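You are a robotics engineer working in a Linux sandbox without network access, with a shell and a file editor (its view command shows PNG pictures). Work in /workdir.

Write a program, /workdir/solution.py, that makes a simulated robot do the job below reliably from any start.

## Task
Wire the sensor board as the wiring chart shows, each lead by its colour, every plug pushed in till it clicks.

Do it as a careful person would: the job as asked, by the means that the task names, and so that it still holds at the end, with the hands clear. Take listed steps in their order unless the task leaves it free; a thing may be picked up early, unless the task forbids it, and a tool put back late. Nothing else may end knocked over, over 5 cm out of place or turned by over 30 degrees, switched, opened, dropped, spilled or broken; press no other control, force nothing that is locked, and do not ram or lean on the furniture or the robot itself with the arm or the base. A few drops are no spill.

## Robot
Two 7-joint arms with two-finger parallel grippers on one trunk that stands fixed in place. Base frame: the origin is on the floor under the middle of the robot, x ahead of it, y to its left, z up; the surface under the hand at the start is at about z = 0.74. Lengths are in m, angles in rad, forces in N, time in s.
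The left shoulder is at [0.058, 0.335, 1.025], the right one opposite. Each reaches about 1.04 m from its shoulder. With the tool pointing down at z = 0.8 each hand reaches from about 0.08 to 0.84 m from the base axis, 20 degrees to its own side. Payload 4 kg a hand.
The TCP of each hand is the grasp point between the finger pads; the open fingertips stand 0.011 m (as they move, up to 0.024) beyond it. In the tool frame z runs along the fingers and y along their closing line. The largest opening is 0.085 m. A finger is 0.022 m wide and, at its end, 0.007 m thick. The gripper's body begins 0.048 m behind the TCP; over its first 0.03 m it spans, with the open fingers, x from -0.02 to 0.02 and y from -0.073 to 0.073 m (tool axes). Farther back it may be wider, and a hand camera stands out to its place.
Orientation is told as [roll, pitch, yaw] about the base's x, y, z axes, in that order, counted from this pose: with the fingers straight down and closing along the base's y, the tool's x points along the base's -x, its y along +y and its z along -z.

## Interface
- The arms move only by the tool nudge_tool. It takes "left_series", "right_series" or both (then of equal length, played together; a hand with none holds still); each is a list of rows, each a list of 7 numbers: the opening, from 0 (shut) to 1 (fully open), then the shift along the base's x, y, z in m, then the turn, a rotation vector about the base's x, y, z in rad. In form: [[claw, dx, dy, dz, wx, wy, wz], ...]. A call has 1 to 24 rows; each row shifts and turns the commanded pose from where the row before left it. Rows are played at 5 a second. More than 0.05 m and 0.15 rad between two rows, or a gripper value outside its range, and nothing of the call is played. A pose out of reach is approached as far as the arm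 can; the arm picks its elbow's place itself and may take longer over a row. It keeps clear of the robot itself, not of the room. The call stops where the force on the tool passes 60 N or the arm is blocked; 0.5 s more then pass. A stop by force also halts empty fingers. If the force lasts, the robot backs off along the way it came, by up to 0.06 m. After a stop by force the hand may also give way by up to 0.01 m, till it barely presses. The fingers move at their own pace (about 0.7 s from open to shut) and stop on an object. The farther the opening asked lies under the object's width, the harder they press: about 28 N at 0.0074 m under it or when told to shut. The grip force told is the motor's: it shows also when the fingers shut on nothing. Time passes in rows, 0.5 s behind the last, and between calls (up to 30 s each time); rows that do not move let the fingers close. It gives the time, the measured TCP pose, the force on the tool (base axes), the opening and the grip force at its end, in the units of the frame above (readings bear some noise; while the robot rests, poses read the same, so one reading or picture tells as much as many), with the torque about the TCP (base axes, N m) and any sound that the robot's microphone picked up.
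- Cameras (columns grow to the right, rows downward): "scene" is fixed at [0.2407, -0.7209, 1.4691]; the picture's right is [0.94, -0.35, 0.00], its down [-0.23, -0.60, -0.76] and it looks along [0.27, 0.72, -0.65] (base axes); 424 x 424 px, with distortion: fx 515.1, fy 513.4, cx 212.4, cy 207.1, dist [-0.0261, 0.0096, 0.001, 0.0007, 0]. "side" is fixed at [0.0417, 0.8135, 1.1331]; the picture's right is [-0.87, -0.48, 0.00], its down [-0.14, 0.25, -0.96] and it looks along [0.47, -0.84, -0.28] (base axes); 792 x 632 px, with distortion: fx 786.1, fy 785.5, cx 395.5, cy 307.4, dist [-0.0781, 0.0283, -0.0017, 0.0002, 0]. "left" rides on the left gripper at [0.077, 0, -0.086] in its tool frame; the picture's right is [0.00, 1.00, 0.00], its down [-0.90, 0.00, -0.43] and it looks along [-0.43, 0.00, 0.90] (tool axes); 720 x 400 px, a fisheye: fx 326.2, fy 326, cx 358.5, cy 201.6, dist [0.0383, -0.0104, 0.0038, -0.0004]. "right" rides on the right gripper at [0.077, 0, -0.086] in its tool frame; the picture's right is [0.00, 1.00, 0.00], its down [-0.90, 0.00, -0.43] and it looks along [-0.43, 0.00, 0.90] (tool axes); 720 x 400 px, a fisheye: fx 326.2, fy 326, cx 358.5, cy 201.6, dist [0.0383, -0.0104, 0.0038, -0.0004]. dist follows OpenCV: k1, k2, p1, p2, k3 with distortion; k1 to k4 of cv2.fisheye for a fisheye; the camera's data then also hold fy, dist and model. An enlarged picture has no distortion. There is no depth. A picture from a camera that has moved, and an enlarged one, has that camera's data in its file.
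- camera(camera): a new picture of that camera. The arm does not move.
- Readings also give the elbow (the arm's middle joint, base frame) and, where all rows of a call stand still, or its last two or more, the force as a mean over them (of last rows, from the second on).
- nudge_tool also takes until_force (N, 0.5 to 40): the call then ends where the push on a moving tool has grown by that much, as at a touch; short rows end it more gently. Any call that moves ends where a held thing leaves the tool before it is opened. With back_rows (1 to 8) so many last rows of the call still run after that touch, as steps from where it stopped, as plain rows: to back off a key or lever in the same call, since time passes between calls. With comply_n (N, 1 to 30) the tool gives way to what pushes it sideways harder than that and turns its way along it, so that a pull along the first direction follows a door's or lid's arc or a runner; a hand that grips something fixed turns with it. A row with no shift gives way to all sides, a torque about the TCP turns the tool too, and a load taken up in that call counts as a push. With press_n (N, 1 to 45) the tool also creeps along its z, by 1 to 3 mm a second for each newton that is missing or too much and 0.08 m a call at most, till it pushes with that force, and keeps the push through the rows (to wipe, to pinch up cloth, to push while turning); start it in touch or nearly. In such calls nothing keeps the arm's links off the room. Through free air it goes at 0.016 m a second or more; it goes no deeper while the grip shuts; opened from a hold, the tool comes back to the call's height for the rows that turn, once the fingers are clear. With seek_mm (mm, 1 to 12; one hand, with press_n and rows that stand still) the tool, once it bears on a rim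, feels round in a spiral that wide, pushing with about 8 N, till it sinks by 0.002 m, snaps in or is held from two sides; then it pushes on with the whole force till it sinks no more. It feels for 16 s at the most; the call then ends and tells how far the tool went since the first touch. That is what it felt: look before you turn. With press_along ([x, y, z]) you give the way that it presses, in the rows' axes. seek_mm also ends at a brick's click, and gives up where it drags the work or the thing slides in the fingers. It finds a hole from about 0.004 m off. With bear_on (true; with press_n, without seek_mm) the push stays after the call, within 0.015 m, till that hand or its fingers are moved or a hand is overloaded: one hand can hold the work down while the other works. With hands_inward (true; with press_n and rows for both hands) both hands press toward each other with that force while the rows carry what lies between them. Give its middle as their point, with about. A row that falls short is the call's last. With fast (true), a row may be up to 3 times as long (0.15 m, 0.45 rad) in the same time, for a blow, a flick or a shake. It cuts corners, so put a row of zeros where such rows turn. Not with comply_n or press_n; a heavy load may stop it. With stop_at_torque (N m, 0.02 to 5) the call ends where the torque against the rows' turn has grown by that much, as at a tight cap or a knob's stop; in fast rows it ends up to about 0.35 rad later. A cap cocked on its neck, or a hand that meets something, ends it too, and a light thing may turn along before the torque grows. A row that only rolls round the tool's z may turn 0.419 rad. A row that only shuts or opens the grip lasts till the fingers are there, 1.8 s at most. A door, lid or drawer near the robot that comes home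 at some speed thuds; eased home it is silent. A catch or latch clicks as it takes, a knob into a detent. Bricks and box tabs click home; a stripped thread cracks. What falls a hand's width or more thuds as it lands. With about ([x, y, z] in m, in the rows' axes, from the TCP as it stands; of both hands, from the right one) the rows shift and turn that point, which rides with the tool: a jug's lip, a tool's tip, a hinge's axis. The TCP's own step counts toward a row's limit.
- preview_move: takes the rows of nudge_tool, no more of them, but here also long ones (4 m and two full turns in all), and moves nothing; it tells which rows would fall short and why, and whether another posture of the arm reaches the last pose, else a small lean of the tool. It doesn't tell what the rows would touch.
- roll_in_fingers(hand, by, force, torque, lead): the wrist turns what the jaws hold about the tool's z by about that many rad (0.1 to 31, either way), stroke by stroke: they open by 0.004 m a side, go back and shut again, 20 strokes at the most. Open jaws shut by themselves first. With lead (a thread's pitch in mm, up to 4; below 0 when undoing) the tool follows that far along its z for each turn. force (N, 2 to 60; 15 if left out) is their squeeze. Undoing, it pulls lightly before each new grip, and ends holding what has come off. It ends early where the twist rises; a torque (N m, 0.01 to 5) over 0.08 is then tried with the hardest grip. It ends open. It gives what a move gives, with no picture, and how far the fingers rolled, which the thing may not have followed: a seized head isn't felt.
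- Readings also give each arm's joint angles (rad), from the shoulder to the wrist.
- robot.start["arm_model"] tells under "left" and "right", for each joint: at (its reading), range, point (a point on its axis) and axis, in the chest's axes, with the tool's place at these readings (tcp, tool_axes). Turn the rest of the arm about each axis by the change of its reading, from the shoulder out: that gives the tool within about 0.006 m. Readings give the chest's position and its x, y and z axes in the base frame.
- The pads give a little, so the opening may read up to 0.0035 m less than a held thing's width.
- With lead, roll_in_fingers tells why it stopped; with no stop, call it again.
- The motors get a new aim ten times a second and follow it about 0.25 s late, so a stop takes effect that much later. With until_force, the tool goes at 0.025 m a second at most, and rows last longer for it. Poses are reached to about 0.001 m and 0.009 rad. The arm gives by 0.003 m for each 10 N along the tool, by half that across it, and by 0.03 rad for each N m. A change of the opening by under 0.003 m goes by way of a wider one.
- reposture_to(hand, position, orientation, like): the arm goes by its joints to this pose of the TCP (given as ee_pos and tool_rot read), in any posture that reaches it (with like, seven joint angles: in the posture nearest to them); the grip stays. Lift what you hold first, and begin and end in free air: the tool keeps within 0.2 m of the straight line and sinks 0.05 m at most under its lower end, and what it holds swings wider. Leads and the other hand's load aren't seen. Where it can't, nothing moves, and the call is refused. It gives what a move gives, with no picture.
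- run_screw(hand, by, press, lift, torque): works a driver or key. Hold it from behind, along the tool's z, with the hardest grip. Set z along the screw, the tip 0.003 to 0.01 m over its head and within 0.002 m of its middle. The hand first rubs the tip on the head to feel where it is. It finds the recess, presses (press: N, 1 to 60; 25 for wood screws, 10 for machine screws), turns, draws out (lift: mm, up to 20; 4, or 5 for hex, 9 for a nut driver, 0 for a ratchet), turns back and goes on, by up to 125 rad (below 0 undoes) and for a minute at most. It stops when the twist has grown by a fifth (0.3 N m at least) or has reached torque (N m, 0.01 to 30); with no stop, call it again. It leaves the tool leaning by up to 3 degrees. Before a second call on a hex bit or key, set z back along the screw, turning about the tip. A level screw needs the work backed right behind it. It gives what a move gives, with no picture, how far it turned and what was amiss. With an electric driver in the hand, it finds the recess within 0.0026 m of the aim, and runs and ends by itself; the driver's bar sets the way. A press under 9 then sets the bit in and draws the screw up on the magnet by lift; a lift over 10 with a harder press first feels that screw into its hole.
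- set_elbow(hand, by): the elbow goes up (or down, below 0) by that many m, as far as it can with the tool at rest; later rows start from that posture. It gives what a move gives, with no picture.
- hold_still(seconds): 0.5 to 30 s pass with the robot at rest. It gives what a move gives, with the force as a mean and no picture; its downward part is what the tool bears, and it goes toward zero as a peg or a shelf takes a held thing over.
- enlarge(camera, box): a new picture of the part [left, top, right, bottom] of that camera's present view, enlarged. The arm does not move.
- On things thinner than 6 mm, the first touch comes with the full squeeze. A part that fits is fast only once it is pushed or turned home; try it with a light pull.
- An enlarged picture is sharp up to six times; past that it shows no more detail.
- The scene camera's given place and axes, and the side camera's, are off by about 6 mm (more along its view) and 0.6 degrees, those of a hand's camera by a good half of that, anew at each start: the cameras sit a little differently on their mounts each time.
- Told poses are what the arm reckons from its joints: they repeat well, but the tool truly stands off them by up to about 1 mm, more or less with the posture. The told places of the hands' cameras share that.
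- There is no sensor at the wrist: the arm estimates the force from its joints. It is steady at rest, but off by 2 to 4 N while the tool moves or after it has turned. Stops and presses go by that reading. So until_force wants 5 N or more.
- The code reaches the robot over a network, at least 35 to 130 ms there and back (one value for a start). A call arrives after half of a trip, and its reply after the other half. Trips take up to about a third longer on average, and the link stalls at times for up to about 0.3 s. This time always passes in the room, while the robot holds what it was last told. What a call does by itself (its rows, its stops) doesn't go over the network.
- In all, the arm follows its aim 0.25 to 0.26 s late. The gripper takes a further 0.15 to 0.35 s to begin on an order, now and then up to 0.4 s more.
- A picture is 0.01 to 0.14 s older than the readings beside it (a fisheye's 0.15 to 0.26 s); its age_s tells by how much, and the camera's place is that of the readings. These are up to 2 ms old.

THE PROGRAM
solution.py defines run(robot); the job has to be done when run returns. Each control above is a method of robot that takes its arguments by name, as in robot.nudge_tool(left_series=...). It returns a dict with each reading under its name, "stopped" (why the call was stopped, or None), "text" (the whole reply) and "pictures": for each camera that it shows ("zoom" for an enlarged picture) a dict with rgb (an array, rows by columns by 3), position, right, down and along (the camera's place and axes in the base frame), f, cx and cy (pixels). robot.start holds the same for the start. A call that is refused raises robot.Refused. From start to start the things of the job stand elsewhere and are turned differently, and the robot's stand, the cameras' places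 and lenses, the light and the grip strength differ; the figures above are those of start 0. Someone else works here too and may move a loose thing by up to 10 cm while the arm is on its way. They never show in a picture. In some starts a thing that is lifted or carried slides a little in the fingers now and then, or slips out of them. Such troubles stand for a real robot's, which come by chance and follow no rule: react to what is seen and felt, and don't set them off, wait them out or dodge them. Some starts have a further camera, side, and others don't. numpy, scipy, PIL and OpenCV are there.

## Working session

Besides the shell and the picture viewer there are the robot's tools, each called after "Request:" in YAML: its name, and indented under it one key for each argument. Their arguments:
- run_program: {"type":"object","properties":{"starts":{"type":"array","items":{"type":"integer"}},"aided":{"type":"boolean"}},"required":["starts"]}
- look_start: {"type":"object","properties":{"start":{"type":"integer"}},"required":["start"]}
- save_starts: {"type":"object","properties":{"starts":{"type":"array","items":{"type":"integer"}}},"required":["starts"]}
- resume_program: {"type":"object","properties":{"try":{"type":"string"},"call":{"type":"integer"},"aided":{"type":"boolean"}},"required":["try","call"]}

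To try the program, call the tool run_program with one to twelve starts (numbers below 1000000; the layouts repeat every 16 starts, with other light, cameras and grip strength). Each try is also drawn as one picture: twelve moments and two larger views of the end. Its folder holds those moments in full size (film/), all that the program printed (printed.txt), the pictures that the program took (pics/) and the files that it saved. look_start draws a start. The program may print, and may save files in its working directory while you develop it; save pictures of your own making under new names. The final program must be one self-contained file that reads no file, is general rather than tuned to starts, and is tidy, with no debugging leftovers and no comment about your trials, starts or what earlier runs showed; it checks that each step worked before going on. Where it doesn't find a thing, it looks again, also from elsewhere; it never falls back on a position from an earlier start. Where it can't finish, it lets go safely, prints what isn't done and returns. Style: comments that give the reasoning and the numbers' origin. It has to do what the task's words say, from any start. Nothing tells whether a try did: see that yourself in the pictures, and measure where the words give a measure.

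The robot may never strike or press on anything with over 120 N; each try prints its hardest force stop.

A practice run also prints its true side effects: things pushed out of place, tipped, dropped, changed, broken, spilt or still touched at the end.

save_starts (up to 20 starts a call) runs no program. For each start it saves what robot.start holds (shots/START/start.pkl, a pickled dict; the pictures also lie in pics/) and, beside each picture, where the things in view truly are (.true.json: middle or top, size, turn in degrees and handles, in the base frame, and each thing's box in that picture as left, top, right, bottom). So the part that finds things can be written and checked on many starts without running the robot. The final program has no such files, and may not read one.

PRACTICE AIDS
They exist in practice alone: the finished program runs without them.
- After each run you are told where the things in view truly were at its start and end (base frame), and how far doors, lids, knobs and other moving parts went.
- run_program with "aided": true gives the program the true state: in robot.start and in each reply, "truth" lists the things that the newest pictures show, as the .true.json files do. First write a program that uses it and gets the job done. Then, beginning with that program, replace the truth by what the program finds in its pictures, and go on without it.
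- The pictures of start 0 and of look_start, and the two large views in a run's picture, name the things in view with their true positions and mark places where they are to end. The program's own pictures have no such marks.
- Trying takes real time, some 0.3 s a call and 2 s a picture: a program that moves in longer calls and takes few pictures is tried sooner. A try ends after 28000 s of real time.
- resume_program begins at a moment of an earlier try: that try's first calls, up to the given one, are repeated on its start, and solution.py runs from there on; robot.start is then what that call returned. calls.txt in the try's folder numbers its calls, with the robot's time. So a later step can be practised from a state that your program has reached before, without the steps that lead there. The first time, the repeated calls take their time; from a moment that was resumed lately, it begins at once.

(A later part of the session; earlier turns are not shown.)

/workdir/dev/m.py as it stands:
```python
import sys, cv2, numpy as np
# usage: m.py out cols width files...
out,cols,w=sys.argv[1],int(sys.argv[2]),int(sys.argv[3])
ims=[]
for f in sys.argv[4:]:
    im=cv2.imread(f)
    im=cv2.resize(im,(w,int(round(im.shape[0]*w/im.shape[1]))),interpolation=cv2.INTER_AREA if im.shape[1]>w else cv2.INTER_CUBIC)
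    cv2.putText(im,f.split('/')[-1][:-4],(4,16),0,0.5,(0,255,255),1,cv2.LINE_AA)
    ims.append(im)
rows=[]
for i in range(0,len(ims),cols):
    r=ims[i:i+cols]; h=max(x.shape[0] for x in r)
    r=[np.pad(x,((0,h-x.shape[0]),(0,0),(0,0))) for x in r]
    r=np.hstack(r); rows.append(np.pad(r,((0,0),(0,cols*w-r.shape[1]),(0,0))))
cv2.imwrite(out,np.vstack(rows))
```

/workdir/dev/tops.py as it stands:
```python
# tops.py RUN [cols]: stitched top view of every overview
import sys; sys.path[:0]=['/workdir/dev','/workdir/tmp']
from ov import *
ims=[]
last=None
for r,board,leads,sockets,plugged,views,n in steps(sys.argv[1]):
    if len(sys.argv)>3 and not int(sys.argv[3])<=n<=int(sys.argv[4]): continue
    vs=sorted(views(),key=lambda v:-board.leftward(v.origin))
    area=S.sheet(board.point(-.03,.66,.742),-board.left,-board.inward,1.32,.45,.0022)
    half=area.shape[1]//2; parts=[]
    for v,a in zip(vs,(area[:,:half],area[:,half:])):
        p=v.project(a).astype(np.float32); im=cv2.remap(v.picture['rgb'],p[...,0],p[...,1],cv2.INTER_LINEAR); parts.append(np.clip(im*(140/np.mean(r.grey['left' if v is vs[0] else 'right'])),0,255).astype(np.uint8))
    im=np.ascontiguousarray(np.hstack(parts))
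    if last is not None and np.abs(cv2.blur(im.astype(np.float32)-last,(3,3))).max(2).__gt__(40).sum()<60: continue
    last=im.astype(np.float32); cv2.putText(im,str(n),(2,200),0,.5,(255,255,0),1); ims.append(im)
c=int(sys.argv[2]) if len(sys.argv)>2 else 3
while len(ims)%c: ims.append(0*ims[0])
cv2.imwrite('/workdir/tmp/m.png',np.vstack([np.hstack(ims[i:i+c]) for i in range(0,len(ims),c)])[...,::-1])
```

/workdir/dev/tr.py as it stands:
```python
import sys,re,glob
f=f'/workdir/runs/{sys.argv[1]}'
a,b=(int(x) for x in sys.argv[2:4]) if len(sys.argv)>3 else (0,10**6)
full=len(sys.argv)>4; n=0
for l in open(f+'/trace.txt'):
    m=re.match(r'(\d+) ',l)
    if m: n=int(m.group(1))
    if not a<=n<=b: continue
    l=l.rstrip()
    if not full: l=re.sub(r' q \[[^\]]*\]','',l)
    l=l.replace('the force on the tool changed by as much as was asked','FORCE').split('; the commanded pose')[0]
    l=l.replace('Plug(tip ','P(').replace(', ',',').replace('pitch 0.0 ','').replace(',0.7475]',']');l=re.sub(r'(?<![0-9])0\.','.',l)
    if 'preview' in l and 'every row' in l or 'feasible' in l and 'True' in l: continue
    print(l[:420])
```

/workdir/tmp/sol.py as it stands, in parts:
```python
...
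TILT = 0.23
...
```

Request:
run_program:
  starts: [112,108,124,125,126,127,128,129,130,131,132,133]

```text
start 112: the program ran to its end; ended at 819 s after 449 calls; force stops 0; side effects: none; picture: runs/024_start112/film.png
truly, at the start (base frame, m): yellow lead middle [0.434, 0.34, 0.743]; yellow plug middle [0.363, 0.18, 0.748], turned -178.0 degrees; yellow plug middle [0.412, 0.175, 0.748], turned -160.0 degrees; purple lead middle [0.323, -0.176, 0.743]; purple plug middle [0.269, -0.014, 0.747], turned -169.0 degrees; purple plug middle [0.31, -0.005, 0.747], turned -169.0 degrees; blue lead middle [0.387, 0.241, 0.745]; blue plug middle [0.414, 0.064, 0.747], turned 12.0 degrees; blue plug middle [0.447, 0.095, 0.747], turned 4.0 degrees; green lead middle [0.305, 0.252, 0.743]; green plug middle [0.275, 0.084, 0.747], turned 177.0 degrees; green plug middle [0.317, 0.082, 0.747], turned 177.0 degrees; orange lead middle [0.464, -0.233, 0.743]; orange plug middle [0.382, -0.083, 0.747], turned -159.0 degrees; orange plug middle [0.421, -0.067, 0.747], turned -159.0 degrees; wiring chart middle [0.805, -0.035, 0.903], turned -92.0 degrees
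truly, at the end (base frame, m): yellow lead middle [0.417, 0.175, 0.783]; yellow plug middle [0.543, 0.017, 0.79], turned 93.0 degrees; yellow plug middle [0.543, 0.375, 0.789], turned -86.0 degrees; purple lead middle [0.403, 0.094, 0.757]; purple plug middle [0.543, 0.22, 0.79], turned 85.0 degrees; purple plug middle [0.543, -0.051, 0.79], turned 46.0 degrees; blue lead middle [0.423, -0.015, 0.768]; blue plug middle [0.543, 0.085, 0.79], turned -88.0 degrees; blue plug middle [0.543, -0.19, 0.79], turned -93.0 degrees; green lead middle [0.384, -0.186, 0.758]; green plug middle [0.543, -0.286, 0.789], turned 101.0 degrees; green plug middle [0.543, -0.085, 0.79], turned -165.0 degrees; orange lead middle [0.407, -0.199, 0.757]; orange plug middle [0.543, -0.017, 0.79], turned 81.0 degrees; orange plug middle [0.543, -0.38, 0.789], turned 55.0 degrees
4p 4~129 4d 5d 5p 6d 6p [169R] 1p [198R] [215caught] 1~208 [228R] [241D] 1~91 1d 3p 3d All leads are plugged in.
real s 772

start 108: the program ran to its end; ended at 758 s after 408 calls; force stops 0; side effects: none; picture: runs/024_start108/film.png
truly, at the start (base frame, m): yellow lead middle [0.374, 0.301, 0.744]; yellow plug middle [0.377, 0.133, 0.747], turned 180.0 degrees; yellow plug middle [0.419, 0.14, 0.75], turned -55.0 degrees; purple lead middle [0.289, -0.265, 0.743]; purple plug middle [0.317, -0.097, 0.747], turned 163.0 degrees; purple plug middle [0.357, -0.109, 0.747], turned 163.0 degrees; blue lead middle [0.438, 0.156, 0.743]; blue plug middle [0.408, -0.01, 0.747], turned 29.0 degrees; blue plug middle [0.445, 0.01, 0.747], turned -161.0 degrees; green lead middle [0.26, 0.309, 0.743]; green plug middle [0.273, 0.136, 0.747], turned 3.0 degrees; green plug middle [0.312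, 0.152, 0.747], turned 9.0 degrees; orange lead middle [0.53, -0.307, 0.743]; orange plug middle [0.476, -0.163, 0.747], turned -141.0 degrees; orange plug middle [0.509, -0.137, 0.747], turned -143.0 degrees; wiring chart middle [0.783, -0.092, 0.903], turned -86.0 degrees
truly, at the end (base frame, m): yellow lead middle [0.431, 0.145, 0.787]; yellow plug middle [0.543, 0.325, 0.789], turned -84.0 degrees; yellow plug middle [0.543, -0.032, 0.79], turned 90.0 degrees; purple lead middle [0.406, 0.035, 0.763]; purple plug middle [0.543, -0.101, 0.789], turned 79.0 degrees; purple plug middle [0.543, 0.17, 0.79], turned 80.0 degrees; blue lead middle [0.414, -0.1, 0.761]; blue plug middle [0.543, 0.035, 0.789], turned -98.0 degrees; blue plug middle [0.543, -0.24, 0.789], turned -162.0 degrees; green lead middle [0.383, -0.239, 0.76]; green plug middle [0.543, -0.335, 0.79], turned -99.0 degrees; green plug middle [0.543, -0.135, 0.79], turned -99.0 degrees; orange lead middle [0.408, -0.242, 0.771]; orange plug middle [0.543, -0.067, 0.789], turned 77.0 degrees; orange plug middle [0.544, -0.43, 0.79], turned 92.0 degrees
4p 4d 1p 1d 3p 3d 6p 6d 5~70 5p [243P] 5~186 5d All leads are plugged in.
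real s 669

start 124: the program ran to its end; ended at 716 s after 380 calls; force stops 0; side effects: none; picture: runs/024_start124/film.png
truly, at the start (base frame, m): yellow lead middle [0.374, 0.301, 0.744]; yellow plug middle [0.377, 0.133, 0.747], turned 180.0 degrees; yellow plug middle [0.419, 0.14, 0.75], turned -55.0 degrees; purple lead middle [0.289, -0.265, 0.743]; purple plug middle [0.317, -0.097, 0.747], turned 163.0 degrees; purple plug middle [0.357, -0.109, 0.747], turned 163.0 degrees; blue lead middle [0.438, 0.156, 0.743]; blue plug middle [0.408, -0.01, 0.747], turned 29.0 degrees; blue plug middle [0.445, 0.01, 0.747], turned -161.0 degrees; green lead middle [0.26, 0.309, 0.743]; green plug middle [0.273, 0.136, 0.747], turned 3.0 degrees; green plug middle [0.312, 0.152, 0.747], turned 9.0 degrees; orange lead middle [0.53, -0.307, 0.743]; orange plug middle [0.476, -0.163, 0.747], turned -141.0 degrees; orange plug middle [0.509, -0.137, 0.747], turned -143.0 degrees; wiring chart middle [0.783, -0.092, 0.903], turned -86.0 degrees
truly, at the end (base frame, m): yellow lead middle [0.42, 0.147, 0.782]; yellow plug middle [0.543, -0.033, 0.79], turned 79.0 degrees; yellow plug middle [0.543, 0.325, 0.789], turned 118.0 degrees; purple lead middle [0.389, 0.027, 0.766]; purple plug middle [0.543, 0.17, 0.789], turned -85.0 degrees; purple plug middle [0.543, -0.101, 0.79], turned 85.0 degrees; blue lead middle [0.396, -0.112, 0.763]; blue plug middle [0.543, 0.035, 0.79], turned -164.0 degrees; blue plug middle [0.544, -0.24, 0.79], turned 88.0 degrees; green lead middle [0.394, -0.233, 0.767]; green plug middle [0.543, -0.135, 0.789], turned -98.0 degrees; green plug middle [0.543, -0.335, 0.789], turned -124.0 degrees;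 orange lead middle [0.414, -0.219, 0.772]; orange plug middle [0.543, -0.067, 0.789], turned 56.0 degrees; orange plug middle [0.544, -0.43, 0.79], turned 92.0 degrees
4p 4d 1p 1d 3p 3d 6d 6p 5p [216R] 5~394 5d All leads are plugged in.
real s 649

start 125: the program ran to its end; ended at 935 s after 494 calls; force stops 0; side effects: none; picture: runs/024_start125/film.png
truly, at the start (base frame, m): yellow lead middle [0.542, 0.124, 0.743]; yellow plug middle [0.452, -0.021, 0.747], turned 155.0 degrees; yellow plug middle [0.491, -0.039, 0.747], turned 155.0 degrees; purple lead middle [0.433, -0.412, 0.743]; purple plug middle [0.407, -0.243, 0.747], turned -178.0 degrees; purple plug middle [0.449, -0.242, 0.747], turned -179.0 degrees; blue lead middle [0.611, 0.136, 0.744]; blue plug middle [0.563, -0.025, 0.747], turned -14.0 degrees; blue plug middle [0.604, -0.035, 0.747], turned -14.0 degrees; green lead middle [0.444, 0.203, 0.743]; green plug middle [0.356, 0.056, 0.747], turned 156.0 degrees; green plug middle [0.395, 0.039, 0.747], turned 156.0 degrees; orange lead middle [0.515, -0.323, 0.743]; orange plug middle [0.486, -0.154, 0.747], turned -177.0 degrees; orange plug middle [0.528, -0.152, 0.747], turned -178.0 degrees
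truly, at the end (base frame, m): yellow lead middle [0.505, 0.138, 0.771]; yellow plug middle [0.643, -0.033, 0.79], turned -98.0 degrees; yellow plug middle [0.643, 0.325, 0.79], turned 87.0 degrees; purple lead middle [0.49, 0.037, 0.767]; purple plug middle [0.643, 0.17, 0.79], turned -74.0 degrees; purple plug middle [0.643, -0.101, 0.791], turned 89.0 degrees; blue lead middle [0.49, -0.093, 0.763]; blue plug middle [0.643, 0.035, 0.789], turned 20.0 degrees; blue plug middle [0.643, -0.24, 0.789], turned 73.0 degrees; green lead middle [0.483, -0.248, 0.762]; green plug middle [0.643, -0.335, 0.789], turned -113.0 degrees; green plug middle [0.643, -0.135, 0.79], turned -118.0 degrees; orange lead middle [0.504, -0.247, 0.763]; orange plug middle [0.643, -0.067, 0.789], turned 60.0 degrees; orange plug middle [0.643, -0.43, 0.788], turned 93.0 degrees
[37MB] 3p 3d 4p 4d 6p 6d [177R] [187R] [202slip] [210P] 1p 1d [264D] 5~149 [294R] [312MB] [328R] 5p 5d All leads are plugged in.
real s 881

start 126: the program ran to its end; ended at 954 s after 504 calls; force stops 0; side effects: none; picture: runs/024_start126/film.png
truly, at the start (base frame, m): yellow lead middle [0.39, 0.115, 0.744]; yellow plug middle [0.39, -0.055, 0.747], turned 8.0 degrees; yellow plug middle [0.432, -0.051, 0.748], turned 8.0 degrees; purple lead middle [0.298, -0.303, 0.742]; purple plug middle [0.374, -0.15, 0.747], turned -34.0 degrees; purple plug middle [0.409, -0.173, 0.747], turned -34.0 degrees; blue lead middle [0.557, 0.211, 0.743]; blue plug middle [0.538, 0.05, 0.747], turned -15.0 degrees; blue plug middle [0.579, 0.039, 0.747], turned -14.0 degrees; green lead middle [0.352, 0.239, 0.743]; green plug middle [0.319, 0.072, 0.747], turned 176.0 degrees; green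 plug middle [0.361, 0.069, 0.748], turned -166.0 degrees; orange lead middle [0.576, -0.381, 0.743]; orange plug middle [0.541, -0.214, 0.747], turned -175.0 degrees; orange plug middle [0.583, -0.211, 0.747], turned -176.0 degrees
truly, at the end (base frame, m): yellow lead middle [0.454, 0.146, 0.761]; yellow plug middle [0.593, -0.033, 0.789], turned -105.0 degrees; yellow plug middle [0.593, 0.325, 0.789], turned -138.0 degrees; purple lead middle [0.457, 0.035, 0.76]; purple plug middle [0.593, -0.101, 0.789], turned -60.0 degrees; purple plug middle [0.593, 0.17, 0.789], turned 33.0 degrees; blue lead middle [0.444, -0.12, 0.76]; blue plug middle [0.593, -0.24, 0.789], turned 100.0 degrees; blue plug middle [0.593, 0.035, 0.789], turned 93.0 degrees; green lead middle [0.541, -0.294, 0.784]; green plug middle [0.593, -0.335, 0.789], turned -91.0 degrees; green plug middle [0.593, -0.135, 0.79], turned 121.0 degrees; orange lead middle [0.456, -0.25, 0.758]; orange plug middle [0.593, -0.067, 0.789], turned -62.0 degrees; orange plug middle [0.593, -0.43, 0.789], turned -49.0 degrees
4p 4d 1d 1p 5p 5d [164MB] 6p 6~325 6~272 [256SQ] [282SQ] [312SQ] 6d 3p 3d All leads are plugged in.
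real s 922

start 127: the program ran to its end; ended at 720 s after 381 calls; force stops 0; side effects: none; picture: runs/024_start127/film.png
truly, at the start (base frame, m): yellow lead middle [0.513, 0.122, 0.743]; yellow plug middle [0.46, -0.04, 0.747], turned 169.0 degrees; yellow plug middle [0.502, -0.048, 0.747], turned 169.0 degrees; purple lead middle [0.404, -0.343, 0.743]; purple plug middle [0.373, -0.175, 0.747], turned -177.0 degrees; purple plug middle [0.415, -0.172, 0.747], turned -177.0 degrees; blue lead middle [0.671, 0.147, 0.789]; blue plug middle [0.578, 0.04, 0.747], turned -30.0 degrees; blue plug middle [0.613, 0.02, 0.747], turned -30.0 degrees; green lead middle [0.363, 0.184, 0.743]; green plug middle [0.345, 0.014, 0.747], turned -179.0 degrees; green plug middle [0.387, 0.015, 0.747], turned -179.0 degrees; orange lead middle [0.611, -0.289, 0.743]; orange plug middle [0.585, -0.12, 0.747], turned -178.0 degrees; orange plug middle [0.627, -0.119, 0.747], turned -179.0 degrees
truly, at the end (base frame, m): yellow lead middle [0.53, 0.095, 0.764]; yellow plug middle [0.643, 0.275, 0.789], turned -129.0 degrees; yellow plug middle [0.643, -0.083, 0.79], turned -100.0 degrees; purple lead middle [0.489, -0.011, 0.761]; purple plug middle [0.643, 0.12, 0.79], turned 89.0 degrees; purple plug middle [0.643, -0.151, 0.79], turned 89.0 degrees; blue lead middle [0.506, -0.19, 0.76]; blue plug middle [0.643, -0.015, 0.79], turned 94.0 degrees; blue plug middle [0.643, -0.29, 0.79], turned -89.0 degrees; green lead middle [0.483, -0.285, 0.759]; green plug middle [0.644, -0.385, 0.79], turned -99.0 degrees; green plug middle [0.643, -0.185, 0.789], turned -140.0 degrees; orange lead middle [0.506, -0.297, 0.76]; orange plug middle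 [0.643, -0.117, 0.789], turned 71.0 degrees; orange plug middle [0.644, -0.48, 0.79], turned -85.0 degrees
4p 4d 6p 6d 1p [130P] [140R] 1d 3p 3d [216slip] 5d 5p All leads are plugged in.
real s 645

start 128: the program ran to its end; ended at 1704 s after 917 calls; force stops 0; side effects: none; picture: runs/024_start128/film.png
truly, at the start (base frame, m): yellow lead middle [0.434, 0.34, 0.743]; yellow plug middle [0.363, 0.18, 0.748], turned -178.0 degrees; yellow plug middle [0.412, 0.175, 0.748], turned -160.0 degrees; purple lead middle [0.323, -0.176, 0.743]; purple plug middle [0.269, -0.014, 0.747], turned -169.0 degrees; purple plug middle [0.31, -0.005, 0.747], turned -169.0 degrees; blue lead middle [0.387, 0.241, 0.745]; blue plug middle [0.414, 0.064, 0.747], turned 12.0 degrees; blue plug middle [0.447, 0.095, 0.747], turned 4.0 degrees; green lead middle [0.305, 0.252, 0.743]; green plug middle [0.275, 0.084, 0.747], turned 177.0 degrees; green plug middle [0.317, 0.082, 0.747], turned 177.0 degrees; orange lead middle [0.464, -0.233, 0.743]; orange plug middle [0.382, -0.083, 0.747], turned -159.0 degrees; orange plug middle [0.421, -0.067, 0.747], turned -159.0 degrees; wiring chart middle [0.805, -0.035, 0.903], turned -92.0 degrees
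truly, at the end (base frame, m): yellow lead middle [0.667, 0.118, 0.777]; yellow plug middle [0.897, 0.288, 0.748], turned -59.0 degrees; yellow plug middle [0.456, -0.06, 0.779], turned 155.0 degrees; purple lead middle [0.47, 0.048, 0.79]; purple plug middle [0.543, -0.051, 0.79], turned -89.0 degrees; purple plug middle [0.543, 0.219, 0.791], turned 102.0 degrees; blue lead middle [0.466, -0.044, 0.787]; blue plug middle [0.542, 0.085, 0.791], turned -77.0 degrees; blue plug middle [0.54, -0.191, 0.789], turned -92.0 degrees; green lead middle [0.384, -0.188, 0.758]; green plug middle [0.543, -0.285, 0.79], turned 92.0 degrees; green plug middle [0.543, -0.085, 0.79], turned 91.0 degrees; orange lead middle [0.434, -0.198, 0.758]; orange plug middle [0.543, -0.38, 0.789], turned -77.0 degrees; orange plug middle [0.543, -0.017, 0.789], turned 82.0 degrees
4p 4d 6d 6p 5d 5p 1p [168R] 1~68 1d [225slip] [233R] [243R] [253R] [263R] [273R] [283R] [293R] [303R] [313R] [324P] [334R] [344R] [354R] [364R] [374R] [384R] [394R] [404R] [414R] [424R] [434R] [444R] [454R] [464R] [474R] [484R] [494R] [504R] [514R] [524R] [534R] [544R] [554R] [564R] [574R] [584R] [594R] [604R] [614R] [624R] [634R] [644R] [654P] [664R] [674R] [684R] [694R] [704R] [714R] [724R] [734R] [744R] [754R] [764R] [774R] [784R] [794R] [804R] [814R] [824R] [834R] [844R] [854R] [864R] [874R] [884R] [894R] [904R] [914R] Not done: port 3, the device for port 3.
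real s 1311

start 129: the program ran to its end; ended at 983 s after 504 calls; force stops 0; side effects: none; picture: runs/024_start129/film.png
truly, at the start (base frame, m): yellow lead middle [0.577, 0.103, 0.743]; yellow plug middle [0.507, -0.053, 0.747], turned 163.0 degrees; yellow plug middle [0.547, -0.065, 0.747], turned 162.0 degrees; purple lead middle [0.559, -0.441, 0.745]; purple plug middle [0.456, -0.3, 0.748], turned -144.0 degrees; purple plug middle [0.497, -0.286, 0.748], turned 2.0 degrees; blue lead middle [0.701, 0.127, 0.781]; blue plug middle [0.607, 0.008, 0.747], turned -30.0 degrees; blue plug middle [0.643, -0.012, 0.747], turned -31.0 degrees; green lead middle [0.38, 0.162, 0.741]; green plug middle [0.416, -0.006, 0.747], turned -160.0 degrees; green plug middle [0.455, 0.009, 0.747], turned -160.0 degrees; orange lead middle [0.559, -0.355, 0.744]; orange plug middle [0.615, -0.192, 0.747], turned -29.0 degrees; orange plug middle [0.653, -0.216, 0.747], turned -17.0 degrees
truly, at the end (base frame, m): yellow lead middle [0.566, 0.1, 0.767]; yellow plug middle [0.693, 0.275, 0.79], turned -91.0 degrees; yellow plug middle [0.693, -0.083, 0.79], turned -129.0 degrees; purple lead middle [0.539, -0.021, 0.769]; purple plug middle [0.693, 0.12, 0.791], turned -92.0 degrees; purple plug middle [0.693, -0.151, 0.791], turned -99.0 degrees; blue lead middle [0.548, -0.177, 0.761]; blue plug middle [0.693, -0.015, 0.79], turned -92.0 degrees; blue plug middle [0.694, -0.29, 0.79], turned -90.0 degrees; green lead middle [0.535, -0.284, 0.76]; green plug middle [0.693, -0.385, 0.789], turned -89.0 degrees; green plug middle [0.693, -0.185, 0.79], turned -90.0 degrees; orange lead middle [0.558, -0.306, 0.76]; orange plug middle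 [0.693, -0.117, 0.79], turned -86.0 degrees; orange plug middle [0.694, -0.48, 0.789], turned -88.0 degrees
3p [46P] 3d 6p 6d 1p 1d [169SQ] 4p [201R] [211R] [221R] 4~291 4d [272D] [286D] [297R] [307R] [317R] 5~297 5d 5p All leads are plugged in.
real s 926

start 130: the program ran to its end; ended at 1005 s after 548 calls; force stops 0; side effects: none; picture: runs/024_start130/film.png
truly, at the start (base frame, m): yellow lead middle [0.524, 0.252, 0.743]; yellow plug middle [0.494, 0.082, 0.747], turned -6.0 degrees; yellow plug middle [0.534, 0.085, 0.747], turned -180.0 degrees; purple lead middle [0.498, -0.311, 0.744]; purple plug middle [0.457, -0.153, 0.747], turned -7.0 degrees; purple plug middle [0.526, -0.133, 0.748], turned -172.0 degrees; blue lead middle [0.616, 0.271, 0.743]; blue plug middle [0.582, 0.109, 0.747], turned -12.0 degrees; blue plug middle [0.623, 0.096, 0.747], turned 2.0 degrees; green lead middle [0.4, 0.348, 0.743]; green plug middle [0.445, 0.183, 0.747], turned -157.0 degrees; green plug middle [0.484, 0.2, 0.747], turned -157.0 degrees; orange lead middle [0.546, -0.201, 0.743]; orange plug middle [0.583, -0.035, 0.747], turned 161.0 degrees; orange plug middle [0.622, -0.048, 0.747], turned 144.0 degrees
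truly, at the end (base frame, m): yellow lead middle [0.58, 0.197, 0.763]; yellow plug middle [0.693, 0.375, 0.79], turned -98.0 degrees; yellow plug middle [0.693, 0.017, 0.789], turned -102.0 degrees; purple lead middle [0.543, 0.087, 0.764]; purple plug middle [0.693, -0.051, 0.79], turned 85.0 degrees; purple plug middle [0.693, 0.22, 0.79], turned 94.0 degrees; blue lead middle [0.542, -0.044, 0.77]; blue plug middle [0.693, -0.19, 0.789], turned -86.0 degrees; blue plug middle [0.693, 0.086, 0.789], turned -96.0 degrees; green lead middle [0.545, -0.184, 0.76]; green plug middle [0.693, -0.085, 0.789], turned -98.0 degrees; green plug middle [0.693, -0.285, 0.789], turned -145.0 degrees; orange lead middle [0.554, -0.196, 0.764]; orange plug middle [0.693, -0.017, 0.79], turned -83.0 degrees; orange plug middle [0.694, -0.38, 0.789], turned 85.0 degrees
3p 3d [89MB] 5p 5d 1p 1d [188R] [198R] 6p 6d [250R] [260R] 4~67 4p [311R] [321R] [331R] [347slip] [362W] [380caught] 4~334 4~422 4d All leads are plugged in.
real s 953

start 131: the program ran to its end; ended at 1990 s after 1067 calls; force stops 0; side effects: none; picture: runs/024_start131/film.png
truly, at the start (base frame, m): yellow lead middle [0.376, 0.188, 0.747]; yellow plug middle [0.41, 0.023, 0.747], turned -159.0 degrees; yellow plug middle [0.449, 0.038, 0.747], turned -159.0 degrees; purple lead middle [0.371, -0.318, 0.744]; purple plug middle [0.353, -0.147, 0.747], turned 0.0 degrees; purple plug middle [0.394, -0.151, 0.747], turned -179.0 degrees; blue lead middle [0.432, 0.286, 0.745]; blue plug middle [0.517, 0.14, 0.747], turned -138.0 degrees; blue plug middle [0.556, 0.167, 0.747], turned -146.0 degrees; green lead middle [0.42, 0.327, 0.743]; green plug middle [0.316, 0.192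, 0.747], turned 151.0 degrees; green plug middle [0.351, 0.171, 0.747], turned 153.0 degrees; orange lead middle [0.466, -0.225, 0.744]; orange plug middle [0.532, -0.071, 0.747], turned 159.0 degrees; orange plug middle [0.571, -0.087, 0.747], turned 150.0 degrees; wiring chart middle [0.795, -0.019, 0.903], turned -90.0 degrees
truly, at the end (base frame, m): yellow lead middle [0.452, 0.2, 0.76]; yellow plug middle [0.593, 0.017, 0.79], turned -139.0 degrees; yellow plug middle [0.593, 0.375, 0.79], turned -110.0 degrees; purple lead middle [0.465, 0.094, 0.772]; purple plug middle [0.593, 0.22, 0.79], turned 90.0 degrees; purple plug middle [0.593, -0.051, 0.79], turned 104.0 degrees; blue lead middle [0.441, -0.053, 0.76]; blue plug middle [0.593, -0.19, 0.789], turned 104.0 degrees; blue plug middle [0.593, 0.085, 0.79], turned -117.0 degrees; green lead middle [0.457, -0.201, 0.782]; green plug middle [0.593, -0.085, 0.789], turned -89.0 degrees; green plug middle [0.593, -0.285, 0.79], turned 91.0 degrees; orange lead middle [0.488, -0.181, 0.761]; orange plug middle [0.593, -0.017, 0.79], turned 85.0 degrees; orange plug middle [0.593, -0.38, 0.79], turned 87.0 degrees
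[30slip] 3p 3d 4p 4~145 4d [148MB] 5d [189D] [202D] 5p [232R] 6d [273D] [288D] [304D] [320D] [336D] [352D] [368D] [383D] [399D] 1d [436W] 1p [470D] 6~426 6~397 [524D] [539D] [555D] [570D] [586D] [602D] 6~508 [637D] [652D] [667D] [682D] 6~449 6p lead 6: has come out of the device for port 6.
[749D] [763D] [778D] [793D] [808D] [823D] [837D] [853D] [877FS] lead 6: has come out of port 6.
6d 6p All leads are plugged in.
real s 1765

start 132: the program ran to its end; ended at 687 s after 375 calls; force stops 0; side effects: none; picture: runs/024_start132/film.png
truly, at the start (base frame, m): yellow lead middle [0.468, 0.256, 0.743]; yellow plug middle [0.405, 0.089, 0.747], turned 162.0 degrees; yellow plug middle [0.449, 0.096, 0.747], turned 165.0 degrees; purple lead middle [0.405, -0.241, 0.743]; purple plug middle [0.346, -0.08, 0.747], turned -167.0 degrees; purple plug middle [0.387, -0.071, 0.747], turned -168.0 degrees; blue lead middle [0.533, 0.373, 0.744]; blue plug middle [0.535, 0.215, 0.748], turned 15.0 degrees; blue plug middle [0.564, 0.197, 0.747], turned 3.0 degrees; green lead middle [0.368, 0.33, 0.743]; green plug middle [0.314, 0.169, 0.747], turned 168.0 degrees; green plug middle [0.355, 0.16, 0.747], turned 168.0 degrees; orange lead middle [0.536, -0.203, 0.743]; orange plug middle [0.518, -0.033, 0.747], turned 179.0 degrees; orange plug middle [0.56, -0.034, 0.747], turned 178.0 degrees
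truly, at the end (base frame, m): yellow lead middle [0.456, 0.245, 0.758]; yellow plug middle [0.593, 0.067, 0.79], turned -121.0 degrees; yellow plug middle [0.593, 0.425, 0.79], turned -99.0 degrees; purple lead middle [0.44, 0.138, 0.768]; purple plug middle [0.593, -0.001, 0.79], turned 93.0 degrees; purple plug middle [0.593, 0.27, 0.79], turned 93.0 degrees; blue lead middle [0.488, -0.02, 0.784]; blue plug middle [0.593, 0.135, 0.79], turned -88.0 degrees; blue plug middle [0.593, -0.14, 0.79], turned -132.0 degrees; green lead middle [0.447, -0.129, 0.759]; green plug middle [0.593, -0.035, 0.789], turned -111.0 degrees; green plug middle [0.593, -0.235, 0.789], turned 95.0 degrees; orange lead middle [0.456, -0.137, 0.769]; orange plug middle [0.593, 0.033, 0.789], turned 44.0 degrees; orange plug middle [0.593, -0.33, 0.789], turned 94.0 degrees
4p 4d 6p 6d 1~336 3p 3d 1d 1p [207R] 5p 5d All leads are plugged in.
real s 636

start 133: the program ran to its end; ended at 728 s after 397 calls; force stops 0; side effects: none; picture: runs/024_start133/film.png
truly, at the start (base frame, m): yellow lead middle [0.459, 0.175, 0.747]; yellow plug middle [0.5, 0.013, 0.747], turned -158.0 degrees; yellow plug middle [0.539, 0.029, 0.747], turned -158.0 degrees; purple lead middle [0.414, -0.296, 0.743]; purple plug middle [0.443, -0.127, 0.747], turned 163.0 degrees; purple plug middle [0.483, -0.139, 0.747], turned 162.0 degrees; blue lead middle [0.576, 0.261, 0.744]; blue plug middle [0.621, 0.098, 0.747], turned -160.0 degrees; blue plug middle [0.66, 0.112, 0.747], turned -157.0 degrees; green lead middle [0.489, 0.283, 0.744]; green plug middle [0.417, 0.129, 0.747], turned 162.0 degrees; green plug middle [0.458, 0.115, 0.747], turned 162.0 degrees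; orange lead middle [0.647, -0.287, 0.743]; orange plug middle [0.608, -0.121, 0.747], turned -174.0 degrees; orange plug middle [0.65, -0.117, 0.747], turned -175.0 degrees
truly, at the end (base frame, m): yellow lead middle [0.553, 0.19, 0.761]; yellow plug middle [0.693, 0.017, 0.789], turned -100.0 degrees; yellow plug middle [0.693, 0.375, 0.789], turned -116.0 degrees; purple lead middle [0.54, 0.086, 0.76]; purple plug middle [0.693, 0.221, 0.789], turned 85.0 degrees; purple plug middle [0.693, -0.051, 0.79], turned 85.0 degrees; blue lead middle [0.552, -0.074, 0.765]; blue plug middle [0.693, 0.085, 0.789], turned -90.0 degrees; blue plug middle [0.693, -0.191, 0.789], turned 107.0 degrees; green lead middle [0.561, -0.179, 0.762]; green plug middle [0.693, -0.285, 0.789], turned -101.0 degrees; green plug middle [0.693, -0.085, 0.789], turned 89.0 degrees; orange lead middle [0.555, -0.195, 0.762]; orange plug middle [0.693, -0.017, 0.789], turned 71.0 degrees; orange plug middle [0.693, -0.38, 0.788], turned 93.0 degrees
4p 4d 1d 1p 3p 3d 5d 5p 6~110 6p [232R] 6~96 6d All leads are plugged in.
real s 665
```

```bash
cd /workdir && cp -r src old/src_v10
python3 dev/tr.py 024_start128 208 245 | cut -c1-230; python3 dev/tops.py 024_start128 3 200 300
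```

```text
208 nudge l t437 [.5282,-.1925,.8467] [.0,-.36,.02] F [.7,-.4,-2.3] op .0204
209 nudge l t438 [.5182,-.1909,.8446] [.01,-.35,.01] F [2.4,-.8,-.5] op .0204
210 nudge l t439 [.4983,-.1919,.9357] [.01,-.34,.01] F [-.2,.2,-1.2] op .0364
211 nudge l t442 [.3161,.1602,1.0631] [.0,-.0,-.0] F [1.3,-1.5,-.2] op .0853
212 camera l
213 nudge r t446 [.3154,-.1611,1.0633] [.0,.0,-.0] F [-2.1,1.1,.0] op .0853
214 camera r
   > table 3: 215/29/-132 149/30/-78
   > extr 3 215 .5 190/29
   > extr 3 149 .5 149/30
## plug_in [left,lead 3,P([.3219,.0046] yaw -132 sc .99),port 3,[[.3689,.0291,.74],[.4299,.4997]]]
215 nudge r t451 [.3206,-.5592,1.1003] [.0,.0,-.0] F [-1.0,1.2,1.4] op .0853
217 nudge l t456 [.3471,.0327,.822] [-.0,-.23,-2.3] F [6.7,-8.3,3.0] op .0364
218 enlarge l
   > fit_lying_plug  = P([.3231,.0042] yaw -135 sc 1.00)
   > clutter 1 HHH
219 nudge l t457 [.3471,.0328,.822] [-.0,-.23,-2.3] F [6.7,-8.5,2.5] op .0218
220 nudge l t458 [.351,.0323,.7921] [.0,-.23,-2.35] F [5.7,-7.2,2.8] op .0218
221 nudge l t460 [.3509,.0314,.7704] [.0,-.23,-2.35] F [.0,-1.0,1.2] op .0218
## squeeze [left,lead 3,H([.347,.028] yaw -135 s .034)]
222 nudge l t461 [.3509,.0314,.7702] [.0,-.23,-2.35] F [-.2,-.3,.5] op .015
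223 nudge l t467 [.3689,.0344,1.0538] [.0,-.67,-.77] F [-3.1,6.4,-2.3] op .0143
224 nudge l t472 [.4016,.2784,1.4503] [-.0,-1.23,-.14] F [-2.3,6.3,-6.3] op .0143
225 nudge l t474 [.4283,.4959,1.451] [-.03,-1.23,.44] F [-6.1,10.9,-4.5] op .0 heard: thud,thud stopped in row 10 (left hand): the held thing left the tool
PRINT Setback: a lead slipped out of the left hand.
## recover []
226 nudge l t478 [.3557,.24,1.0637] [-.01,-.01,-.01] F [-4.4,8.1,-2.7] op .0853
227 camera l
228 nudge r t481 [.3556,-.2408,1.064] [.0,.0,-.0] F [-2.0,.6,.7] op .0853
229 camera r
   > table 3: 90/-43/-132 89/-84/-162
   > extr 3 90 .5 130/-43
   > extr 3 89 .0 130/7
## plug_in [left,lead 3,P([.4471,-.0677] yaw -132 sc .93),port 3,[[.4287,-.0431,.74],[.4299,.4997]]]
230 nudge r t485 [.3197,-.5597,1.0999] [.0,.0,.0] F [-1.9,.3,.4] op .0853
232 nudge l t490 [.4684,-.0403,.8218] [.1,.0,-2.3] F [.0,.2,-.6] op .0364
233 enlarge l
   > fit_lying_plug  = P([.4373,-.0792,.761] yaw -137 pitch -26.3 sc .98)
   > clutter 2 (inf)(inf)(inf)
PRINT Setback: lead 3 has no room for the fingers there.
## recover []
234 nudge l t492 [.4656,-.0374,.8615] [.1,.0,-2.3] F [1.5,.0,-2.1] op .0364
235 nudge l t493 [.4452,-.0383,.9519] [.1,.0,-2.3] F [.2,-.2,-1.5] op .0364
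236 nudge l t497 [.3363,.1508,1.0637] [.0,-.0,-.01] F [-5.1,5.7,-3.5] op .0853
237 camera l
238 nudge r t501 [.3353,-.1513,1.0639] [.0,.0,.0] F [-1.5,.2,1.2] op .0853
239 camera r
   > table 3: 89/-49/-138 87/-77/-162
   > extr 3 89 .5 130/-49
   > extr 3 87 .5 130/-77
## shift [lead 3,P([.44,-.0876] yaw -162 sc .79)]
240 nudge r t506 [.3207,-.5598,1.1001] [-.0,.0,.0] F [-1.5,.7,-.2] op .0853
242 nudge l t511 [.436,-.0895,.8186] [.0,.0,-2.83] F [1.1,-.4,-.4] op .036
243 enlarge l
   > fit_lying_plug  = P([.4393,-.0769,.7639] yaw -135 pitch -24.8 sc 1.00)
   > clutter 3 (inf)
PRINT Setback: lead 3 has no room for the fingers there.
## recover []
244 nudge l t513 [.436,-.0887,.8591] [.0,.0,-2.83] F [1.3,-1.5,-.6] op .036
245 nudge l t514 [.4167,-.0899,.9486] [.0,.0,-2.83] F [.1,-.7,-1.0] op .036
```

View /workdir/runs/024_start128/film.png

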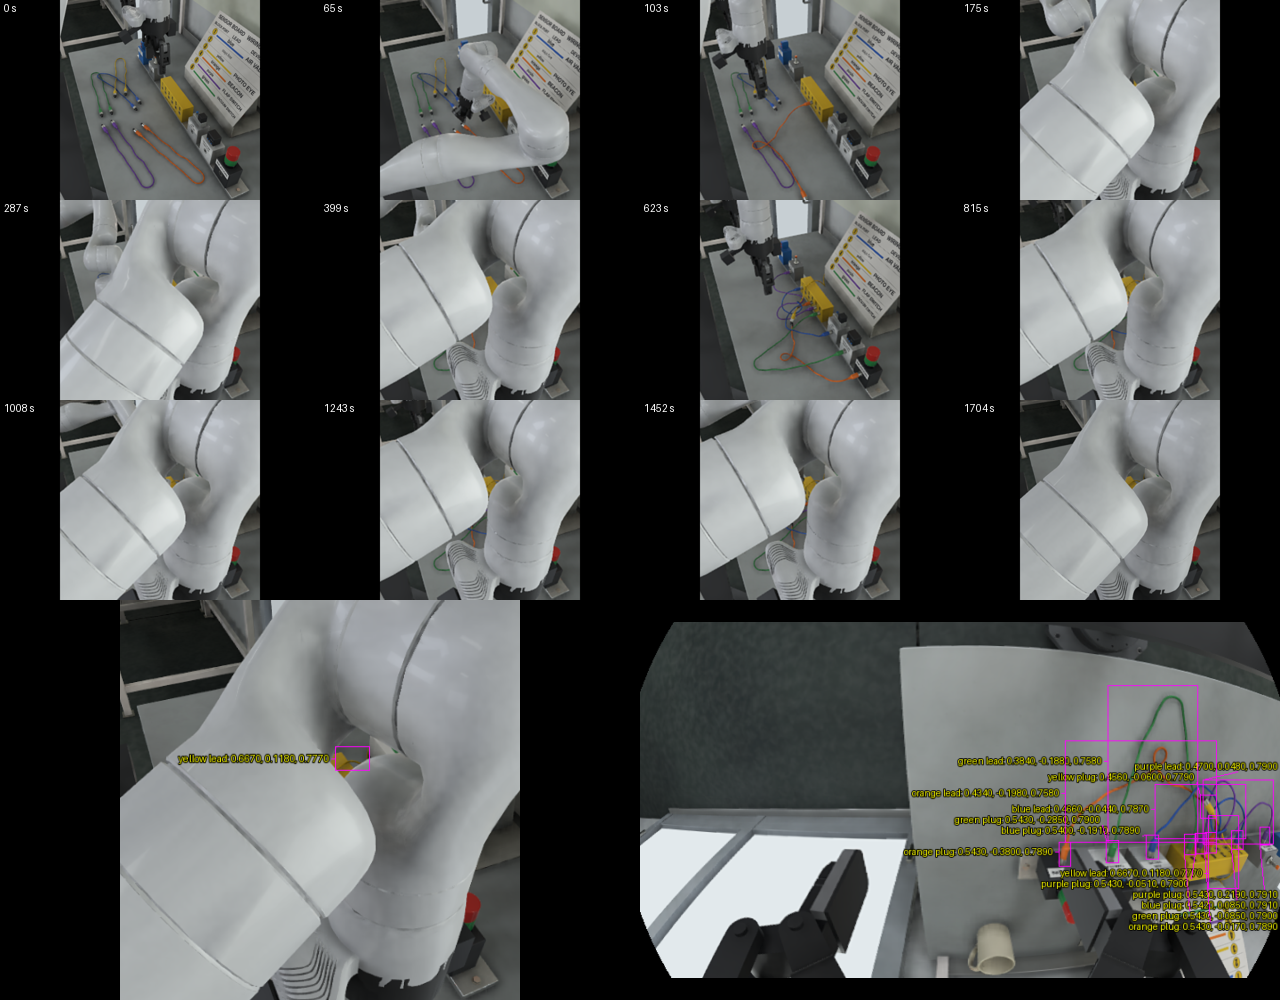

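View /workdir/tmp/m.png

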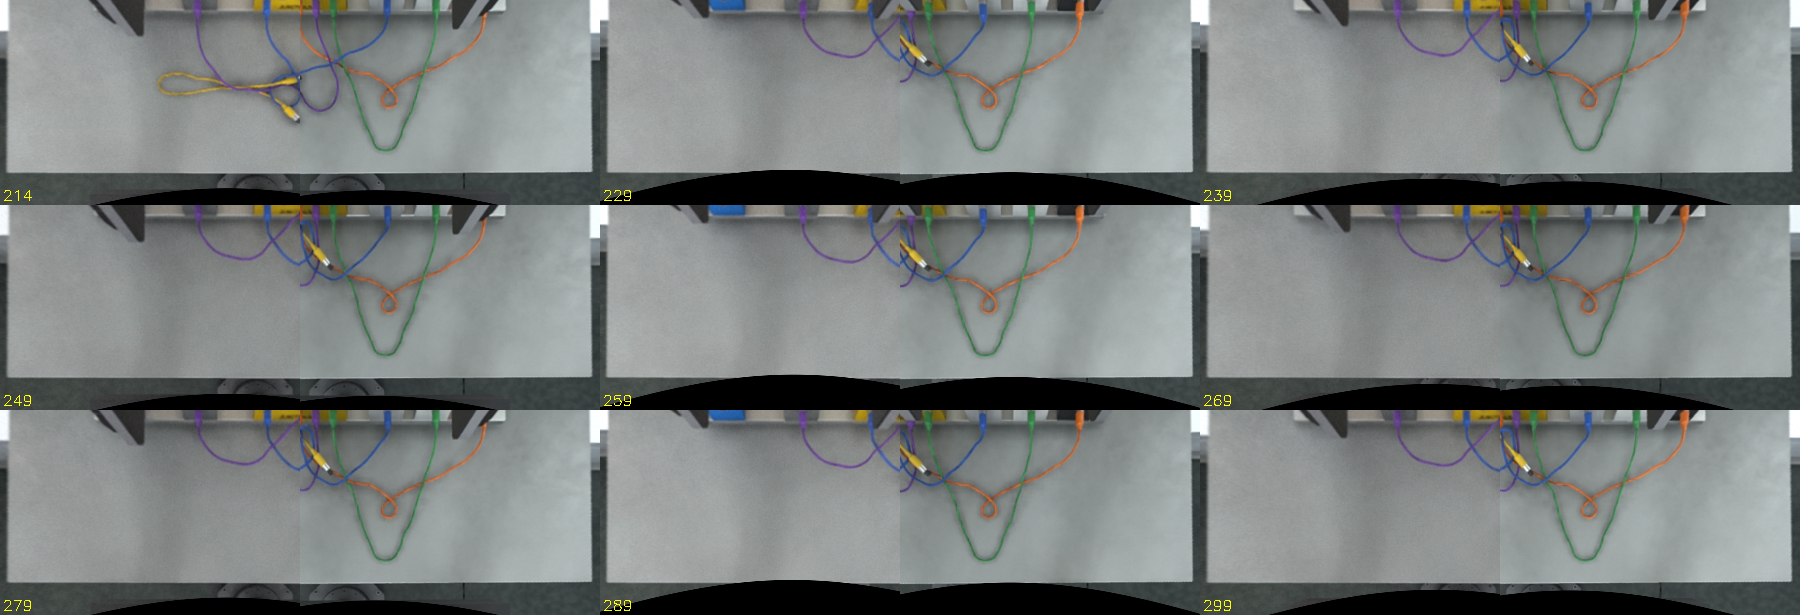

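```bash
cd /workdir && python3 dev/tr.py 024_start128 245 420 | grep -v "^[0-9]" | grep -v "recover\|extr\|Setback" | cut -c1-150 | head -70; cat dev/pics.py
```

```text
   > table 3: 86/-48/-138 87/-78/-162
## shift [lead 3,P([.4407,-.0887] yaw -162 sc .80)]
   > fit_lying_plug  = P([.4394,-.0774,.7646] yaw -134 pitch -23.7 sc 1.00)
   > clutter 4 (inf)
   > table 3: 88/-41/-132 88/-83/-168
## plug_in [left,lead 3,P([.4486,-.0662] yaw -132 sc .91),port 3,[[.4287,-.0416,.74],[.4299,.4997]]]
   > fit_lying_plug  = P([.4383,-.0782,.7626] yaw -136 pitch -26.7 sc .97)
   > clutter 5 (inf)(inf)(inf)
   > table 3: 89/-49/-138 87/-76/-162
## shift [lead 3,P([.4406,-.0871] yaw -162 sc .79)]
   > fit_lying_plug  = P([.4394,-.0774,.7645] yaw -134 pitch -23.7 sc 1.00)
   > clutter 6 (inf)
   > table 3: 87/-48/-138 87/-78/-162
## shift [lead 3,P([.4405,-.0881] yaw -162 sc .80)]
   > fit_lying_plug  = P([.4396,-.0773,.7649] yaw -134 pitch -23.2 sc 1.00)
   > clutter 7 (inf)
   > table 3: 90/-42/-132 88/-83/-168
## shift [lead 3,P([.4383,-.0902] yaw -168 sc .70)]
   > clutter 8
   > table 3: 88/-49/-138 88/-77/-162
## shift [lead 3,P([.4396,-.0881] yaw -162 sc .81)]
   > fit_lying_plug  = P([.4396,-.0774,.7649] yaw -134 pitch -23.6 sc 1.00)
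   > clutter 9 (inf)
   > table 3: 86/-47/-138 86/-78/-162
## shift [lead 3,P([.4416,-.0891] yaw -162 sc .83)]
   > clutter 10
   > table 3: 90/-42/-132 89/-84/-168
## shift [lead 3,P([.4376,-.0911] yaw -168 sc .72)]
   > fit_lying_plug  = None
   > table 3: 87/-49/-138
## shift [lead 3,None]
   > clutter 12
   > table 3: 86/-48/-138
## shift [lead 3,None]
   > clutter 13
   > table 3: 90/-42/-132
## plug_in [left,lead 3,P([.4468,-.0671] yaw -132 sc .90),port 3,[[.4287,-.0425,.74],[.4299,.4997]]]
   > fit_lying_plug  = P([.437,-.0798,.7594] yaw -136 pitch -27.0 sc .94)
   > clutter 14 (inf)(inf)(inf)
   > table 3: 88/-50/-138
## shift [lead 3,None]
   > clutter 15
   > table 3: 87/-48/-138
## shift [lead 3,None]
   > clutter 16
   > table 3: 89/-42/-132
## shift [lead 3,None]
   > clutter 17
   > table 3: 88/-50/-138
## shift [lead 3,None]
   > clutter 18
   > table 3: 88/-48/-138
## shift [lead 3,None]
   > clutter 19
   > table 3: 89/-43/-132
## shift [lead 3,None]
   > clutter 20 (inf)(inf)(inf)(inf)(inf)
   > table 3: 87/-48/-138
## shift [lead 3,None]
# pics.py run call... : montage of the pictures taken at these trace call numbers
import sys; sys.path.insert(0,'/workdir/dev')
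from off import *
import subprocess
r=Run(sys.argv[1]); cols,w=sys.argv[2:4]
# trace numbers count refused calls too; log does not
nums=[int(l.split()[0]) for l in open(r.f+'/trace.txt') if l[0].isdigit() and l.split()[0].isdigit() and 'REFUSED' not in l]
m={nums[n-1]:f for n,h,f,_ in r.shots}
fs=[m[int(a)] for a in sys.argv[4:]]
print([f[-12:] for f in fs])
subprocess.run(['python3','/workdir/dev/m.py','/workdir/tmp/m.png',cols,w]+fs)
```

```bash
cd /workdir && python3 dev/tops.py 024_start131 4 130 900; python3 dev/tr.py 024_start131 262 290 | cut -c1-200
```

```text
262 nudge l t539 [.3683,.1601,1.0643] [-.01,.0,.0] F [-.4,-1.1,-.2] op .0853
263 camera l
264 nudge r t543 [.3676,-.1604,1.0648] [.0,-.0,.0] F [-.1,.9,-1.0] op .0853
265 camera r
   > table 1: 50/153/-48 74/129/-48
   > extr 1 50 .5 130/153
   > extr 1 74 .5 130/129
## shift [lead 6,None]
266 nudge r t547 [.3184,-.5601,1.0991] [.0,-.0,.0] F [.6,2.2,-1.3] op .0853
268 nudge l t553 [.2672,-.2376,.8608] [.01,-.0,3.01] F [-1.6,-.2,.3] op .0365
269 nudge l t554 [.2674,-.238,.8189] [.01,-.0,3.02] F [-1.6,.8,-.8] op .0365
270 enlarge l
   > clutter 1 ooooooooooo
271 nudge l t556 [.2673,-.238,.8189] [.01,-.0,3.02] F [-1.6,.9,-1.0] op .0145
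272 nudge l t557 [.2668,-.2377,.7849] [-.0,.0,-3.14] F [-2.1,.0,.9] op .0145
273 nudge l t558 [.2678,-.2389,.7664] [-.0,.0,3.14] F [-.9,1.1,5.2] op .0145
PRINT Setback: the fingers met something on their way down.
## recover []
274 nudge l t560 [.268,-.2388,.7665] [-.0,.0,3.14] F [-.5,-.1,-.8] op .0213
275 nudge l t561 [.2671,-.2386,.8036] [-.0,.0,3.14] F [.3,.4,-2.3] op .0213
276 nudge l t563 [.2481,-.2397,.8963] [-.0,.0,3.14] F [1.0,.7,-1.5] op .0365
277 nudge l t568 [.4062,.2407,1.0632] [-.0,-.0,.0] F [1.7,.1,-.5] op .0853
278 camera l
279 nudge r t571 [.409,-.2395,1.0639] [.0,.0,.01] F [-.1,-.3,-.4] op .0853
280 camera r
   > table 1: 51/154/-48 74/129/-48
   > extr 1 51 .5 130/154
   > extr 1 74 .5 130/129
## shift [lead 6,None]
281 nudge r t576 [.3209,-.5601,1.1] [-.0,.0,-.0] F [.1,.8,-.2] op .0853
283 nudge l t582 [.2871,-.2384,.8624] [.0,.0,3.01] F [-.1,-.8,-.5] op .0365
284 nudge l t583 [.2874,-.2377,.8203] [.0,.01,3.01] F [-.6,-.4,-.7] op .0365
285 enlarge l
   > clutter 2 oooooooooooooo
286 nudge l t585 [.2873,-.2378,.8203] [.0,.01,3.01] F [-.5,-.3,-.8] op .0145
287 nudge l t586 [.2894,-.2417,.7853] [-.0,-.0,2.99] F [.8,.6,.1] op .0145
288 nudge l t588 [.2894,-.2416,.7668] [.0,.0,2.99] F [-1.9,1.6,6.8] op .0145
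PRINT Setback: the fingers met something on their way down.
## recover []
289 nudge l t589 [.2894,-.2415,.7668] [-.0,.0,2.99] F [-.9,-.1,.3] op .0213
290 nudge l t590 [.2889,-.2413,.8035] [-.0,.0,2.99] F [-1.1,-.5,-2.6] op .0213
```

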